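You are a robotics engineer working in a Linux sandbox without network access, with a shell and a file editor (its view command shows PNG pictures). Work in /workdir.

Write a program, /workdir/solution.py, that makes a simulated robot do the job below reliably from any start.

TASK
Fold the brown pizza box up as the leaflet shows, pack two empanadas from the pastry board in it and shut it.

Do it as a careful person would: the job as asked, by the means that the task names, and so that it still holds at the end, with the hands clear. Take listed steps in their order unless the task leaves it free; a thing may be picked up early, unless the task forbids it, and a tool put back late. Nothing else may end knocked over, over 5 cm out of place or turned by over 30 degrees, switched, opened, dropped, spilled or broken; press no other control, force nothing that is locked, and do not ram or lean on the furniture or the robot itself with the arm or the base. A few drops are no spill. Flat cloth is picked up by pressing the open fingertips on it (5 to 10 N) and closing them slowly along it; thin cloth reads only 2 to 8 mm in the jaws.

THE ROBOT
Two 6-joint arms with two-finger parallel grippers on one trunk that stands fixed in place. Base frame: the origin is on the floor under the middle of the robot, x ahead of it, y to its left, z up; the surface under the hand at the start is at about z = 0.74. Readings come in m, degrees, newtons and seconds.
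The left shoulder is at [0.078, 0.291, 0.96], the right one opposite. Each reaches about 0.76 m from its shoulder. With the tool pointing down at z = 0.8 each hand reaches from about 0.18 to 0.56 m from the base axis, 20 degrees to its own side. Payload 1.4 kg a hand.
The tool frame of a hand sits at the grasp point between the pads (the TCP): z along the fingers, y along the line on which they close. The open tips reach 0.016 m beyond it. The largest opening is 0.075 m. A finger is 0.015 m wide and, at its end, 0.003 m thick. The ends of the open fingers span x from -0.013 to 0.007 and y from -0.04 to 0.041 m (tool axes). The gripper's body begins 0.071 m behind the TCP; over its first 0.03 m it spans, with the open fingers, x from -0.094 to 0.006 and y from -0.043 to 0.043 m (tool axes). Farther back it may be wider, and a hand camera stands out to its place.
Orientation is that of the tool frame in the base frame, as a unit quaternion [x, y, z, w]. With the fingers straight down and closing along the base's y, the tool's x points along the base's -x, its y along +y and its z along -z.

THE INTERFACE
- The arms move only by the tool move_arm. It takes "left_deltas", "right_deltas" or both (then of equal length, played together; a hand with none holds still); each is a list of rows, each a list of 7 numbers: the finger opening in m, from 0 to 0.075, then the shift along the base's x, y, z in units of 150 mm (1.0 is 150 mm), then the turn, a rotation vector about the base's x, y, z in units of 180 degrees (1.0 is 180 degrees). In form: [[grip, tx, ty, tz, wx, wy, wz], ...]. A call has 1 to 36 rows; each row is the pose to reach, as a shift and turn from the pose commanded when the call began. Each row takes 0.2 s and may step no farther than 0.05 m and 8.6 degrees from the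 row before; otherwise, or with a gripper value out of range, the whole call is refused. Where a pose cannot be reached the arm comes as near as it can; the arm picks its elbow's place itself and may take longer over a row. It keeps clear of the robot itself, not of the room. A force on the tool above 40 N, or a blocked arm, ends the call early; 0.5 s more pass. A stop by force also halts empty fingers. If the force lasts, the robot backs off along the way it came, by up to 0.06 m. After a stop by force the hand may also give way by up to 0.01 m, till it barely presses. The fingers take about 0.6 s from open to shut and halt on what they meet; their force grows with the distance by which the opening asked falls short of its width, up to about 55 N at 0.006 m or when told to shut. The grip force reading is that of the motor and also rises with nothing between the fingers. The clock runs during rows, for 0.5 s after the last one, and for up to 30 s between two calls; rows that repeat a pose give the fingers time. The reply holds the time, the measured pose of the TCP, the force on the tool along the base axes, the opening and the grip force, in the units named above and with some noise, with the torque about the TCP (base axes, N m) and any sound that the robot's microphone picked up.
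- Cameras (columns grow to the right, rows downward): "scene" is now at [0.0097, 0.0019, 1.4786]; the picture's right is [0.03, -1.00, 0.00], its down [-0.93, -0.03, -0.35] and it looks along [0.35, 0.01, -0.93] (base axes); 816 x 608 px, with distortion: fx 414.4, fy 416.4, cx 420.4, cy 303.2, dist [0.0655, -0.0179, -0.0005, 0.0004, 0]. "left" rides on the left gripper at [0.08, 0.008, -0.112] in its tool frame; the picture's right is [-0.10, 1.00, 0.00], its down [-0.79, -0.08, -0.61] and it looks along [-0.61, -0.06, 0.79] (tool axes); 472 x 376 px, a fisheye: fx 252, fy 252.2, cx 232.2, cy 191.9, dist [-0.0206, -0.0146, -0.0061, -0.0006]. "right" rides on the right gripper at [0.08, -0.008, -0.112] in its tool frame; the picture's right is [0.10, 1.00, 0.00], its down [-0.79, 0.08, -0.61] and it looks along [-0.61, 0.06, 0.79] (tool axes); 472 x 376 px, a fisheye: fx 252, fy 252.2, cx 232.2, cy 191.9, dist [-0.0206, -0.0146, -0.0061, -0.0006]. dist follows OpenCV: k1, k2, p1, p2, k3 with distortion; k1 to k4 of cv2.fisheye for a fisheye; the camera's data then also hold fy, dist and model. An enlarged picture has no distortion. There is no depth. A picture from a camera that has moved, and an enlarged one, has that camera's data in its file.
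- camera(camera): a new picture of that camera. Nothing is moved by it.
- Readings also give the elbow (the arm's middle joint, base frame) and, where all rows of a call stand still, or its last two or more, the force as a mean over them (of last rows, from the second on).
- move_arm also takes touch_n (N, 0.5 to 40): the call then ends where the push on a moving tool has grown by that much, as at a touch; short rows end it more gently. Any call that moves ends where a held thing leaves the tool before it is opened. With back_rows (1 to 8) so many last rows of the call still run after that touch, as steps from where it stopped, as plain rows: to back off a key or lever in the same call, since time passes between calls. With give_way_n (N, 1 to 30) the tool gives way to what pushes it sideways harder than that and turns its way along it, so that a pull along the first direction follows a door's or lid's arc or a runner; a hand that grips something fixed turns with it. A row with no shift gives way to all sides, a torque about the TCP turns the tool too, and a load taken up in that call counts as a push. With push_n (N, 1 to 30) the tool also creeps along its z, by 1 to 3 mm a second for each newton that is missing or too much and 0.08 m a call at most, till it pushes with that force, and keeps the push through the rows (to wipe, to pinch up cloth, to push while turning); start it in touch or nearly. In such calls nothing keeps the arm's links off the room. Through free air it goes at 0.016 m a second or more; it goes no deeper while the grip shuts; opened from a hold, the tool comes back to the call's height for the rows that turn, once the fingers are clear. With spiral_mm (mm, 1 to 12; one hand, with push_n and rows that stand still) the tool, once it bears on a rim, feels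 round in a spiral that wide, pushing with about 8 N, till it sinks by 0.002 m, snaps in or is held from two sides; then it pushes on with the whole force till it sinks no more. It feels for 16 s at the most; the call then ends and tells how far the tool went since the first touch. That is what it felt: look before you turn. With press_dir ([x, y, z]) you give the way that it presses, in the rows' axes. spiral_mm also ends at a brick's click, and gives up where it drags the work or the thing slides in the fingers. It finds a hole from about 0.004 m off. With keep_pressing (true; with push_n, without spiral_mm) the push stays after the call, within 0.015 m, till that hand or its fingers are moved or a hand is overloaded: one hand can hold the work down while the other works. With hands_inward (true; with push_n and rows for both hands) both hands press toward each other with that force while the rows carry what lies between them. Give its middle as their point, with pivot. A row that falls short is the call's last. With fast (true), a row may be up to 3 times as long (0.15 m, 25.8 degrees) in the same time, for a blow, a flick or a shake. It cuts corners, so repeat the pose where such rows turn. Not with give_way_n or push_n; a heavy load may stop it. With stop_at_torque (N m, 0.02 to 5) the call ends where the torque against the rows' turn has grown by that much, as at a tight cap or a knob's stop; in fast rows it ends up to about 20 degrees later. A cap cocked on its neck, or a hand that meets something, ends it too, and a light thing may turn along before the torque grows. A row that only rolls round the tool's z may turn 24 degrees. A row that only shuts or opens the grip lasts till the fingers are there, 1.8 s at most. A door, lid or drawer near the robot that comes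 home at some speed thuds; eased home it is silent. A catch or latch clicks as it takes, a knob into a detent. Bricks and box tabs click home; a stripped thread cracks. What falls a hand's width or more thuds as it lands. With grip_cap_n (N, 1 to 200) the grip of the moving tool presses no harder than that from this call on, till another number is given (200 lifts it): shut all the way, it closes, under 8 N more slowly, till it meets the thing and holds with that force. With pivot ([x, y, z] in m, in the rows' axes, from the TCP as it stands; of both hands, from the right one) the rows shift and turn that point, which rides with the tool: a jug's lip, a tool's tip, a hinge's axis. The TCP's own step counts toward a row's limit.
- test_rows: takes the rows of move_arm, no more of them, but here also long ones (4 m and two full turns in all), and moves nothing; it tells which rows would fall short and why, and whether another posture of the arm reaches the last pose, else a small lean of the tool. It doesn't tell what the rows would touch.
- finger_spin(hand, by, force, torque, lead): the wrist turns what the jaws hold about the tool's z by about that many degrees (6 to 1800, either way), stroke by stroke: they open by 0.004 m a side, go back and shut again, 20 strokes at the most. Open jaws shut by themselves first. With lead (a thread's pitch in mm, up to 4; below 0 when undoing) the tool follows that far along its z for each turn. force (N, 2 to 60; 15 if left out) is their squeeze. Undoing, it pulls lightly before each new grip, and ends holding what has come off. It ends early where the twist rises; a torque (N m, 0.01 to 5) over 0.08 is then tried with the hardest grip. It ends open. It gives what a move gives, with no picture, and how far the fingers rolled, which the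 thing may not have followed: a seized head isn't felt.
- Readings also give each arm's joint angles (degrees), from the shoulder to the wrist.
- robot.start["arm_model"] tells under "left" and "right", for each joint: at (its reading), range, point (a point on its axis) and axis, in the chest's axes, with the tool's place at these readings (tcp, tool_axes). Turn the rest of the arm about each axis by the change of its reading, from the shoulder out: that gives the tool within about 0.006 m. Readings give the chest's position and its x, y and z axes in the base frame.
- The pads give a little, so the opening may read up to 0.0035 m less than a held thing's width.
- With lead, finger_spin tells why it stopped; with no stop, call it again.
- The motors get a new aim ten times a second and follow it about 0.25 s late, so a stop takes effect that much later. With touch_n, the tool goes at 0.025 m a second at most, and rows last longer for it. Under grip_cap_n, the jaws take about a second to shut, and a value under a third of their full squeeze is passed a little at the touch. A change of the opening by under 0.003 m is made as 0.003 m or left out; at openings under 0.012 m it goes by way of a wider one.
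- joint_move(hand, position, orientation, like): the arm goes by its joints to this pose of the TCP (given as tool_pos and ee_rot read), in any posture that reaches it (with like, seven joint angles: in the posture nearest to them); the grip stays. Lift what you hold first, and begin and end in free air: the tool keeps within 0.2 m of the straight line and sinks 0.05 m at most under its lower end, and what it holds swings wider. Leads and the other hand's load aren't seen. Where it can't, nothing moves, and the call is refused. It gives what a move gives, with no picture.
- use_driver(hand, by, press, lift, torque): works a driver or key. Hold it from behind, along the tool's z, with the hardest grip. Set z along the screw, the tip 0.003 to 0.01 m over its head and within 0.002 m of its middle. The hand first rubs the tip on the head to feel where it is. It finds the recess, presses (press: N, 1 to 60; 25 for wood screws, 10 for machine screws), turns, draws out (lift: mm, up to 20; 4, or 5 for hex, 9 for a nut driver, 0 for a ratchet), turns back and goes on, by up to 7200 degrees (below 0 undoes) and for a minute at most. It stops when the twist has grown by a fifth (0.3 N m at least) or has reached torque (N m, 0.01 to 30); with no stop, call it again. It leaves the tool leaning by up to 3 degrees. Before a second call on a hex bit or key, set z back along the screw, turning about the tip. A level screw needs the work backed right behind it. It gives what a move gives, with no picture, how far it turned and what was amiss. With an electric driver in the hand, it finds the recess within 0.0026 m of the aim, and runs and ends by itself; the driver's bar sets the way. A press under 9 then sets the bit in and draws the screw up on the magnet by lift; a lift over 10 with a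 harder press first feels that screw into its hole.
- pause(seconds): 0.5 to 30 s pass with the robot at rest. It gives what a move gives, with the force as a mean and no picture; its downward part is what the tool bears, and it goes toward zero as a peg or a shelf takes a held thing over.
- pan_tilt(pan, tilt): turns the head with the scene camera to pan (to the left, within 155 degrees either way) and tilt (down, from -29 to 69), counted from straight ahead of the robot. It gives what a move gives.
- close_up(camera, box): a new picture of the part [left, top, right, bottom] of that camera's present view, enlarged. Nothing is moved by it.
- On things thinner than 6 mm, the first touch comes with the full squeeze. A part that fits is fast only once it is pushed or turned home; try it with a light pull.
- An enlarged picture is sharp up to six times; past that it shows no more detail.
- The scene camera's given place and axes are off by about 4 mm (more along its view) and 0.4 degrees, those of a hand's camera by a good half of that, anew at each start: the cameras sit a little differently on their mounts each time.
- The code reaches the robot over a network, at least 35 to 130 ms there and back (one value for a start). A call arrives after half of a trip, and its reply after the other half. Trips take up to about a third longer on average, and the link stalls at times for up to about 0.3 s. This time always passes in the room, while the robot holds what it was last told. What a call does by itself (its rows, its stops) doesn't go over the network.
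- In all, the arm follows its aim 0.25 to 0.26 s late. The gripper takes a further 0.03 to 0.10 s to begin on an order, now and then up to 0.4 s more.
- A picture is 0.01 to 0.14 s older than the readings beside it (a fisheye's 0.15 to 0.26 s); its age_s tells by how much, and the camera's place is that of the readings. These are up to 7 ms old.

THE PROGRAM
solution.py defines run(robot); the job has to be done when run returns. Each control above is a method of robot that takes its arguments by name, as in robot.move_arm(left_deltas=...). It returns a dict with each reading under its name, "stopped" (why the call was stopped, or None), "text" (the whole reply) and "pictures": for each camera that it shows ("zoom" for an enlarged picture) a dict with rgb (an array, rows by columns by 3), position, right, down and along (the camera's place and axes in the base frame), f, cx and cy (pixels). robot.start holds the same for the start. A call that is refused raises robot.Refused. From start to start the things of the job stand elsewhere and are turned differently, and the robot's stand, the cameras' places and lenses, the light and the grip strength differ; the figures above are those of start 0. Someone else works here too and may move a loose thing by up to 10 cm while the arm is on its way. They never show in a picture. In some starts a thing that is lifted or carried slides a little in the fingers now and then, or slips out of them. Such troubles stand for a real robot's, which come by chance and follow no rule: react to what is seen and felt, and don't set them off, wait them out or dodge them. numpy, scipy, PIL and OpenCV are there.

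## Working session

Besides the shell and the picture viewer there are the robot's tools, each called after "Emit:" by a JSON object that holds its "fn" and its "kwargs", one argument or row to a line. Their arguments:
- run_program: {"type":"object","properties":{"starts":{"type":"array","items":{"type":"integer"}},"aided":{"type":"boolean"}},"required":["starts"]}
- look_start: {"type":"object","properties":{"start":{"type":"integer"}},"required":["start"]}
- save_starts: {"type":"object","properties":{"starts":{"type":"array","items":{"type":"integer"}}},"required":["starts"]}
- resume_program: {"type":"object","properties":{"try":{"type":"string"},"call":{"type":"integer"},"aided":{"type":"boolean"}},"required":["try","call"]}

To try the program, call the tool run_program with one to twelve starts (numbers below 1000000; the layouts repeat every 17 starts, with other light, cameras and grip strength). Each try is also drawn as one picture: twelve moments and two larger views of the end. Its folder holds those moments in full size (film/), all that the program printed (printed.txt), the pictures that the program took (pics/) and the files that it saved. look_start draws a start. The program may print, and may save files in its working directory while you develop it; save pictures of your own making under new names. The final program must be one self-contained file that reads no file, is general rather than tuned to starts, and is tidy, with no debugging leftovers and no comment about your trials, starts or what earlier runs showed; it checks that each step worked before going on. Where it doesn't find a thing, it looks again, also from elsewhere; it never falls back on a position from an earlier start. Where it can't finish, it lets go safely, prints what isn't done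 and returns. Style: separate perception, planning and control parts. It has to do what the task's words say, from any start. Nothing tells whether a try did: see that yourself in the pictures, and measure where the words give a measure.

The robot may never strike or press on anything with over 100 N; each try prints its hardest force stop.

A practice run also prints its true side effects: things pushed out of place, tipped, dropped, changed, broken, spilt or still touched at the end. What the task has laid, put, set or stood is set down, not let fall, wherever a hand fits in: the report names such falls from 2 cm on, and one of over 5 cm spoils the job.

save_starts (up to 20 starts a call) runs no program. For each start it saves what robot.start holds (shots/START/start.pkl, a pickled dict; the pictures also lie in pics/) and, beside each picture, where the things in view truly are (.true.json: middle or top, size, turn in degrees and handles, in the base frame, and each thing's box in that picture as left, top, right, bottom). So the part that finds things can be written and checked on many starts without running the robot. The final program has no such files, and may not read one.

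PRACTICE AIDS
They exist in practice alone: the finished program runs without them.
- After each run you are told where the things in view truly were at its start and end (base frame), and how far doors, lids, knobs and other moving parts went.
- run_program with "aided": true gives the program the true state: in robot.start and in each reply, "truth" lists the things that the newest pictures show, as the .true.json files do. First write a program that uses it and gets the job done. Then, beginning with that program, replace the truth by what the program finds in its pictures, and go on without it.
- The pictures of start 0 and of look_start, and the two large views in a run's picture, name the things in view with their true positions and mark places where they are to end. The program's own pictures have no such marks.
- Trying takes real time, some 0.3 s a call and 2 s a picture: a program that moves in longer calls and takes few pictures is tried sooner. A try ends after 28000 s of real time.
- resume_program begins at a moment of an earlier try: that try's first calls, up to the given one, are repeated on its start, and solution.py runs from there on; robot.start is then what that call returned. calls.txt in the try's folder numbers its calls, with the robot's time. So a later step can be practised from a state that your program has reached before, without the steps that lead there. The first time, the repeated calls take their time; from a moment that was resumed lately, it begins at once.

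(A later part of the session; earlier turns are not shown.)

```bash
cd /workdir; cat dev/clear.py dev/cal1.py dev/plan.py dev/prim.py
```

```text
from scipy.spatial import cKDTree
def _box(x,y,z,d=12):
    ax=[np.linspace(a,b,max(2,int(np.ceil((b-a)/d))+1)) for a,b in (x,y,z)]; G=np.stack(np.meshgrid(*ax,indexing='ij'),-1); m=np.ones(G.shape[:3],bool); m[1:-1,1:-1,1:-1]=False
    return G[m]
def _tube(x,r,z0,z1): return np.array([(x+r*np.cos(a),r*np.sin(a),z) for a in np.arange(0,6.28,0.35) for z in np.arange(z0,z1+1,12)])
BODY=np.vstack([_box((-94,6),(-43,43),(-101,-71)),_tube(-44,42,-190,-105),_box((55,103),(-28,28),(-140,-98)),_box((0,55),(-20,20),(-140,-115))])*MM
FINGER=np.array([(x,th,z) for z,x0,t in ((16,1,2),(4,-7,3.5),(-8,-16,5),(-20,-27,8),(-32,-40,13),(-44,-55,18),(-56,-72,22)) for x in np.linspace(x0,6,2+int((6-x0)/14)) for th in (0,t)])*MM
def hand_points(p,R,g):
    f=FINGER+[0,g/2,0]; return np.vstack([BODY,f,f*[1,-1,1]])@R.T+p
def arm_points(kin,q,g):
    p,R,_,P=kin.fk(q,True); w=p+R@[-0.044,0,-0.19]; t=np.linspace(0,1,9)[:,None]
    return hand_points(p,R,g),np.vstack([P[1]+(P[2]-P[1])*t,P[2]+(P[3]-P[2])*t,P[3]+(w-P[3])*t[::2]])
def clearance(a,b,r=0.04):
    ta,tb=cKDTree(a[0]),cKDTree(b[0])
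    return min(ta.query(b[0],distance_upper_bound=0.15)[0].min(),ta.query(b[1])[0].min()-r,tb.query(a[1])[0].min()-r,cKDTree(a[1]).query(b[1])[0].min()-2*r)
def coarse(rgb,cam,R,c):
    img=cv2.GaussianBlur(card_image(rgb),(0,0),1.5); P0,N0,E=outline_samples(8); best=(-1e9,)
    o=np.asarray(cam['position']); P=P0@R.T+c; N=N0@R.T
    ui=np.stack(project(cam,P-0.004*N),1); uo=np.stack(project(cam,P+0.004*N),1); m=np.array([cam['cx'],cam['cy']])
    for a in np.arange(-8,8.1,2):
        M=rot('z',a)[:2,:2]
        for dx in range(-32,33,3):
            dy=np.arange(-32,33,3)[:,None]; A=(ui-m)@M.T+m; B=(uo-m)@M.T+m
            s=np.clip(sample(img,A[:,0]+dx+0*dy,A[:,1]+dy)-sample(img,B[:,0]+dx+0*dy,B[:,1]+dy),-1,2).sum(1)
            if s.max()>best[0]: best=(s.max(),a,dx,dy[s.argmax(),0])
    _,a,dx,dy=best
    Q=rexp(np.array(cam['along'])*np.radians(a)+np.array(cam['down'])*dx/cam['f']-np.array(cam['right'])*dy/cam['f'])
    return Q@R,o+Q@(c-o)
def observe(b,name):
    h=b.h[name]; cam=b.look(name); c0=b.W(0,0,3); R0=b.B
    R,c=coarse(cam['rgb'],cam,R0,c0); R,c,i=fit_pose(cam['rgb'],cam,R,c,6,(8,6,4,3,2))
    Q=R0@R.T; h.obs.append(dict(q=h.q.copy(),side=h.side.copy(),p=c0+Q@(h.p-c),R=Q@h.R,n=i['n']))
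def calibrate(h):
    pri=np.r_[[0.04]*6,[0.002]*3,[0.004]*3]
    def res(x):
        out=[]
        for o in h.obs:
            p,R=h.kin.fk(o['q']+x[:6]-PLAY*o['side']); p=p+R@x[6:9]; R=R@rexp(x[9:12])
            out.append(np.r_[(o['p']-p)*1000,np.degrees(rvec(o['R']@R.T))*3])
        return np.array(out)
    x=least_squares(lambda x:np.r_[res(x).ravel(),0.7*x/pri],np.zeros(12),x_scale=pri).x
    h.qd=h.qd+x[:6]-h.off; h.off=x[:6]; h.mount=x[6:9]
    log(h.name,'off',np.degrees(h.off),'mount',h.mount*1000,'rms',res(x).std(0),[o['n'] for o in h.obs])
PARK={'left':[0.3,0.45,0.95],'right':[0.3,-0.3,0.95]}
def begin(robot):
    b=Bot(robot); T={t['name']:t for t in robot.start['truth']}; t=T['brown pizza box']
    b.c=np.r_[t['centre'][:2],TABLE]; b.B=rot('z',t['yaw'])
    b.move(left=[(PARK['left'],DOWN)],right=[(PARK['right'],DOWN)])
    for name,poses in (('left',[((-20,40,90),90,0,20),((20,20,70),170,-10,0),((-40,0,70),240,0,0),((0,60,80),130,-20,10)]),('right',[((-20,-50,90),140,0,-25),((-10,-30,70),200,-15,-25),((-40,-60,70),290,-10,-20),((-20,-80,80),230,-20,-20)])):
        for uvz,cam,lu,lv in poses:
            b.move(**{name:[b.at(uvz,b.aim(cam,lu,lv),0.075)]}); b.settle(name,n=1); observe(b,name)
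        calibrate(b.h[name]); b.move(**{name:[(b.h[name].goal()[0]+[0,0,0.04],),(PARK[name],DOWN)]})
    return b
def reach(b,name,wps,margin=5):
    h=b.h[name]; out=[]; p,R=wps[0][:2]; d=p-h.kin.pt[0]; az=np.arctan2(d[1],d[0])
    q=h.kin.at.copy(); lim=h.kin.lim+h.off[:,None]+np.radians([margin,-margin])
    for w in wps:
        q,ok=h.kin.ik(w[0],w[1],q,lim)
        if not ok: return None
        qc=q+h.kin.fk(q,True)[2].T@w[4]/STIFF
        if np.any(qc<lim[:,0]-0.03) or np.any(qc>lim[:,1]+0.03): return None
        out.append((arm_points(h.kin,q,max(0,w[2])),arm_points(h.kin,qc,max(0,w[2]))))
        if any(np.any((a[0][:,2]>0.87)&(a[0][:,2]<0.955)&(a[0][:,0]<0.177)) for a in out[-1]): return None
    return out
def leans(cams,us,vs,cam0,u0=0,v0=0): return [(abs(c-cam0)/60+np.hypot(u-u0,v-v0)/20,c,u,v) for c in cams for u in us for v in vs if np.hypot(u,v)<=42]
def choose(b,work,hold,need=0.018):
    """work, hold: (hand, [(cost, key, waypoints)]); the cheapest pair whose arms keep clear of each other."""
    cache={}
    def shapes(name,c):
        if id(c) not in cache: cache[id(c)]=reach(b,name,c[2])
        return cache[id(c)]
    best=(-1,None,None)
    for cost,w,k in sorted(((w[0]+k[0],w,k) for w in work[1] for k in hold[1]),key=lambda x:x[0]):
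        A=shapes(work[0],w); B=A and shapes(hold[0],k)
        if not B: continue
        cl=1
        for a,o in list(zip(A,B if len(B)>1 else B*len(A)))[::-1]:
            cl=min(cl,clearance(a[0],o[0]),clearance(a[1],o[1]))
            if cl<=best[0]: break
        if cl>best[0]: best=(cl,w[1],k[1])
        if cl>=need: break
    log('choose',f'{best[0]*1000:.0f}',best[1:],len(cache)); return best[1:]
def now(b,part):
    t=[x['now'] for x in b.last.get('truth',[]) if x['name']=='brown pizza box '+part and 'now' in x]; return t[0] if t else -1
class Sweep:
    def __init__(s,b,name,c,n,L,R,part): s.b,s.name,s.c,s.n,s.L,s.R,s.part=b,name,np.array(c,float),np.array(n,float),L,R,part
    def at(s,x,z,n=None,F=(0,0)): return s.b.at((*(s.c+s.n*x),z),s.R,0.,0,n,(*(s.n*F[0]),F[1]))
    def push(s,ph,radial,tang): c,k=cs(ph); return -radial*c-tang*k,-radial*k+tang*c
    def arc(s,ph,r,T,n=None): c,k=cs(ph); return s.at(r*c+3*k,2+r*k-2*c,n,s.push(ph-8,0,T))
    def keys(s): return [s.at(s.L+14,2),s.at(s.L,10,F=(-5,2)),s.arc(100,s.L*.72,4),s.arc(150,s.L*.72,5)]
    def where(s):
        p,R=s.b.h[s.name].pose(); P=s.b.loc(p+R@tip()); return (P[:2]-s.c)@s.n,P[2]
    def go(s,tag,wps,**k):
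        b=s.b; b.move(**{s.name:wps},**k); h=b.h[s.name]; x,z=s.where(); F=b.B.T@h.force(tip()); bx=b.loc(np.array(b.tbox['centre']))
        log(f"{b.n} {tag} {x:.0f},{z:.0f} F{F[:2]@s.n:.1f},{F[2]:.1f} ={now(b,s.part):.0f} bx{bx[0]:.0f},{bx[1]:.0f},{b.tbox['yaw']:.0f}"); return x,z
    def near(s): return [s.at(s.L+14,75),s.at(s.L+14,9)]
    def run(s,res=11,N=6,T=2.8,last=172,hold=5):
        L=s.L; r=0.72*L; d=L*cs(res)[1]
        s.go('down',[s.at(L+14,0,3,(0,-1)),s.at(L+3,0,3,(-2,-1)),s.at(L+3,0,3,(-N,0))])
        for phs in ((22,34),(46,58),(70,)):
            x,z=s.go(f'up{phs[-1]}',[s.at(L*cs(p)[0]+4,L*cs(p)[1]-d,2,s.push(p,N*min(1,(85-p)/45),T)) for p in phs])
        T=T/0.72; goal=75
        for i in range(10):
            ph=np.degrees(np.arccos(min(1,(x-4)/L)) if x>4 else np.arctan2(z-3,x-3))
            if i: T=np.clip(T+0.6*np.radians(goal-ph)*r*(0.17+0.33*cs(ph)[0]**2),1,8)
            if ph>last-18: break
            goal=min(ph+26,last-8); x,z=s.go(f' {ph:.0f}>{goal:.0f} T{T:.1f}',[s.arc(goal,r,T,3)])
        s.go('flat',[s.arc(last,r,T+1,3),(None,None,None,1)]); s.b.call('pause',seconds=hold)
    def leave(s):
        L=s.L; r=.72*L; s.go('leave',[s.at(-r*.7,r*.8,2,(0,-1)),s.at(-r*.3,r,3),s.at(14,r,3),s.at(16,L+35)])
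def joint_path(h,qs,g):
    out=[]; q0=h.qd
    for q in qs:
        (p0,R0),(p1,R1)=h.kin.fk(q0),h.kin.fk(q); n=int(max(np.linalg.norm(p1-p0)/0.036,np.abs(q-q0).max()/0.11))+1
        ts=np.arange(1,n+1)/n
        if q is qs[-1]: ts=np.r_[ts[:-1],1-np.array([.45,.12,0])/n]
        out+=[(q0+(q-q0)*t,g,np.zeros(6)) for t in ts]; q0=q
    return out
def lift(b,name,z=95):
    h=b.h[name]; p,R=h.goal(); dz=z*MM+TABLE-(p+R@tip())[2]
    if dz>0.004: b.move(**{name:[(p,R,None,2 if np.any(h.W) else 1),(p+[0,0,dz],R)]})
def transit(b,name,wp):
    h=b.h[name]; o=b.h['right' if name=='left' else 'left']; other=arm_points(o.kin,o.qd,max(0,o.g)); lift(b,name)
    q1=h.solve(wp[0],wp[1],h.kin.at); out=np.array([1 if name=='left' else -1,0,0,0,0,0])*0.45
    def up(q,dz): p,R=h.kin.fk(q); return h.kin.ik(p+[0,0,dz],R,q)[0]
    best=(-1,None)
    for via in ([],[up((h.qd+q1)/2,0.07)],[q1+out],[h.qd+out,q1+out],[up(h.qd+out,0.08),up(q1+out,0.08)]):
        path=joint_path(h,via+[q1],wp[2]); pts=[arm_points(h.kin,x[0],wp[2]) for x in path]
        cl=min(min(clearance(a,other),a[0][:,2].min()-TABLE-0.055) for a in pts)
        if cl>best[0]: best=(cl,path)
        if cl>=min(0.02,clearance(pts[-1],other)-0.003,pts[-1][0][:,2].min()-TABLE-0.058): break
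    b.play({name:best[1]})
def park(b,name): transit(b,name,(np.array([0.3,0.36 if name=='left' else -0.25,0.93]),DOWN,0.))
def station(b,work,hold,N,first):
    """Choose the two poses, put the holding hand down and bring the working hand over its start."""
    w,k=choose(b,work,hold); h=b.h[hold[0]]; P=press(b,k[:2],b.aim(*k[2:]),N,top=80)
    if np.linalg.norm(h.goal()[0]-P[-1][0])>0.002 or not np.any(h.W):
        lift(b,work[0]); park(b,work[0]); transit(b,hold[0],P[0]); b.move(**{hold[0]:P[1:]})
    transit(b,work[0],first(w)); return w
def holds(b,name,spots,N,cams=None):
    sg=1 if name=='left' else -1; cams=cams or ((90,135,180,240) if sg>0 else (120,180,230,270,320))
    return name,[(c0+i*0.3,(u,v,c,lu,lv),[b.at((u,v,3),b.aim(c,lu,lv),F=(0,0,-N))]) for i,(u,v) in enumerate(spots) for c0,c,lu,lv in leans(cams,(-20,0,15),(10*sg,25*sg),180-45*sg,-10,15*sg)]
def ear_path(b,su,sv,R,angles,r=38,z=24):
    out=[]
    for e in angles:
        c,k=cs(e); d=np.array([-su*k,sv*c]); t=np.array([-su*c,-sv*k]); P=np.array([81.5*su,73.5*sv])+r*d-5*t
        out.append(b.at((*P,z),R,0.,0,2,(*(t*(1.0 if e>0 else 0)),0)))
    return out
def ear(b,su,sv,start=-22,last=168):
    name,other=('right','left') if sv<0 else ('left','right'); part=('right' if su>0 else 'left')+(' front ear' if sv<0 else ' back ear')
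    W=[(c0,(c,lu,lv),ear_path(b,su,sv,b.aim(c,lu,lv),(start,90,last))) for c0,c,lu,lv in leans((90,115,135) if sv<0 else (230,250,270),(-15,0,10),(0,15*sv,28*sv),180+90*sv)]
    top=lambda w:ear_path(b,su,sv,b.aim(*w),(start,),z=85)[0]
    R=b.aim(*station(b,(name,W),holds(b,other,[(0,-sv*95)],20),20,top))
    b.move(**{name:[ear_path(b,su,sv,R,(start,))[0][:3]]}); b.settle(name,n=1)
    for A in (np.linspace(start,90,6)[1:],np.linspace(90,last,5)[1:]):
        b.move(**{name:ear_path(b,su,sv,R,A)}); log(b.n,part,A[-1],now(b,part),b.loc(b.h[name].pose()[0]+R@tip()))
    b.move(**{name:ear_path(b,su,sv,R,(140,110,80,60))+[ear_path(b,su,sv,R,(60,),z=85)[0][:3]]})
class Front:
    def __init__(s,b,R,name='right'): s.b,s.R,s.name=b,R,name; s.f=side_of(b,R,(0,1))
    def at(s,v,z,g,f,n=None,F=(0,0),t=0,cmd=None): return s.b.at((0,v,z),rot(s.b.B[:,0],t)@s.R,g*MM,f*s.f,n,(0,*F),cmd)
    def go(s,tag,wps,f=1,**k):
        b=s.b; b.move(**{s.name:wps},**k); h=b.h[s.name]; p,R=h.pose(); r=tip(h.open,f*s.f); P=b.loc(p+R@r); F=b.B.T@h.force(r)
        log(f"{b.n} {tag} {P[1]:.0f},{P[2]:.0f} F{F[1]:.1f},{F[2]:.1f} o{h.open*1000:.0f}/{h.gf:.0f} ="+' '.join(f'{now(b,k):.1f}' for k in ('front wall','wall top','inner wall'))+' '+' '.join(f'{now(b,k):.0f}' for k in ('left side','right side','left front ear','right front ear'))+(' '+b.last['text'].split('sound')[1][:40] if 'sound' in b.last['text'] else '')); return P[1:]
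    def edge(s,ph,N,T,n=2,g=45,f=-1,t=7,d=0): c,k=cs(ph); return s.at(-76.5-91*c,91*k-d,g,f,n,(N*c+T*k,-N*k+T*c),t)
    def over(s,ps,g,T,n=2,r=31):
        c,k=cs(ps); c2,k2=cs(ps/2); return s.at(-76.5+6.6*k2+r*k-3*c,44.7+6.6*c2+r*c+2*k,g,1,n,(T*c,-T*k))
    def keys(s): return [s.at(-182,0,0,0),s.over(0,0,4),s.over(90,50,5),s.over(175,10,0)]
    def roll(s):
        s.b.move(**{s.name:[s.at(-182,9,0,0)]}); s.b.settle(s.name,n=1)
        s.go('down',[s.at(-182,0,0,0,3,(0,-1)),s.at(-171,0,0,0,3,(2,-1)),s.at(-171,0,0,0,3,(5,0))],0)
        s.go('in',[s.edge(p,N,1.2,2,0,0,0,6) for p,N in ((10,5),(18,5),(27,4))],0)
        s.go('up',[s.edge(p,N,1.6,2,0,0,0,d) for p,N,d in ((38,3,7),(50,2,9))],0)
        s.go('up',[s.edge(p,1,2,2,0,0,0,12) for p in (62,74,86)],0)
        for ps,g,T in ((20,0,3.5),(45,25,4),(70,50,4.5),(95,50,5),(120,46,5),(140,36,4),(160,24,2),(175,13,0)): s.go(f'ps{ps}',[s.over(ps,g,T,3)])
def sync(b,cam='scene',P=(0,40,20)):
    if cam=='scene': pic=b.zoom(b.W(*P),95)
    else: pic=b.look(cam)
    T={t['name']:t for t in b.last['truth']}; t=b.tbox
    ax=[np.array(T[k]['pivot']) for k in ('brown pizza box front wall','brown pizza box back wall') if k in T]
    if 'DRY' in globals(): return pic
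    b.c=np.r_[t['centre'][:2],TABLE]; b.B=rot('z',t['yaw'])
    if len(ax)==2: d=ax[1]-ax[0]; b.B=rot('z',(t['yaw']+np.degrees(np.arctan2(-d[0],d[1])))/2)
    log(b.n,'sync',b.c*1000,t['yaw'],b.angles()); return pic
def side_of(b,R,n): return 1 if R[:,1]@(b.B@np.r_[n[0],n[1],0])>0 else -1
def press(b,uv,R,N,z=3,top=70):
    return [b.at((*uv,top),R),b.at((*uv,z+8),R),b.at((*uv,z),R,n=2),b.at((*uv,z),R,n=3,F=(0,0,-N))]
def rise(b,name,dz=70):
    p,R=b.h[name].goal(); return [(p,R,None,2),(p+[0,0,dz*MM],R)]
def cs(d): return np.cos(np.radians(d)),np.sin(np.radians(d))
class Flap:
    def __init__(s,b,name,c,n,L,R): s.b,s.name,s.c,s.n,s.L,s.R=b,name,np.array(c,float),np.array(n,float),L,R; s.f=side_of(b,R,n)
    def tilt(s,t): return rot(s.b.B@np.cross(np.r_[s.n,0],[0,0,1]),t)@s.R
    def inner(s,a,z,t,g,n=None,N=0,cmd=None): return s.b.at((*(s.c-s.n*a),z),s.tilt(t),g*MM,-s.f,n,(0,0,-N),None if cmd is None else cmd*MM)
    def go(s,tag,wps,**k): s.b.move(**{s.name:wps},**k); s.b.rep(tag,s.name,-s.f)
    def face(s,a,ph,r):
        c,k=cs(ph); return np.array([a+r*c+1.5*k,r*k-1.5*c-1.5])
    def span(s,a,ph,t):
        c,k=cs(t); P=s.face(a,ph,np.linspace(0,s.L,90)); ok=P[1]*c-P[0]*k>0; ok[-1]=True
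        return (P[0]*c+P[1]*k)[ok].max()
    def roll(s,a,ph,d):
        E=s.face(a,ph,s.L); return np.degrees(np.arctan2(E[1],E[0])-np.arcsin(min(1,d/np.hypot(*E))))
    def angle(s,a,t,g):
        ph=np.arange(0,181.); return float(ph[np.argmin(np.abs(np.array([s.span(a,p,t) for p in ph])-g))])
    def opening(s): return s.b.h[s.name].open*1000+0.7
    def step(s,tag,wps,**k):
        b=s.b; b.move(**{s.name:wps},**k); h=b.h[s.name]; p,R=h.pose(); A,B=[b.loc(p+R@tip(h.open,f)) for f in (-s.f,s.f)]
        t=[x['now'] for x in b.last['truth'] if x['name']=='brown pizza box '+s.part and 'now' in x]; bx=b.loc(np.array(b.tbox['centre']))[:2]@s.n if hasattr(b,'tbox') else 0
        log(f"{b.n} {tag} A{(A[:2]-s.c)@s.n:.0f},{A[2]:.1f} B{(B[:2]-s.c)@s.n:.0f},{B[2]:.1f} o{h.open*1000:.0f}/{h.gf:.0f} ={t[0] if t else -1:.0f} bx{bx:.0f}")
        s.true=t[0] if t else -1; return (s.c-A[:2])@s.n
    def release(s,a,t,g,N=25):
        s.a=a; s.step('rel',[s.inner(a,3,t,min(75,g+25),3,N),s.inner(a,3,t*.6,75,2,N*.6),s.inner(a,9,t*.3,75,2)])
    def first(s,N=29,tmax=30,top=50):
        b,L=s.b,s.L; a=68-L; t0=-3
        transit(b,s.name,s.inner(a,70,0,75)); sync(b,s.name); b.move(**{s.name:[s.inner(a,10,t0,75)]}); b.settle(s.name)
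        s.step('down',[s.inner(a,3,t0,75,2),s.inner(a,3,t0,75,3,N)])
        ar=s.step('shut',[s.inner(a,3,t0,75,1,N,-1000),s.inner(a,3,-1.8,68,7,N,-1000)],grip_cap_n=7)
        a=s.opening()-L; s.c=s.c+s.n*(a-ar)
        while s.roll(a,top,0)>tmax: top-=1
        w=[s.inner(a,3,-1.8,a+L,2,N,-1000)]
        for ph in np.linspace(0,top,6)[1:]: t=s.roll(a,ph,0); g=s.span(a,ph,t); w.append(s.inner(a,3,t,g,1,N,-1000))
        s.step(f' {ph:.0f} t{t:.0f} g{g:.0f}',w,grip_cap_n=24)
        s.release(a,t,g,16); b.move(**{s.name:[s.inner(a,80,0,75)]},grip_cap_n=200)
```

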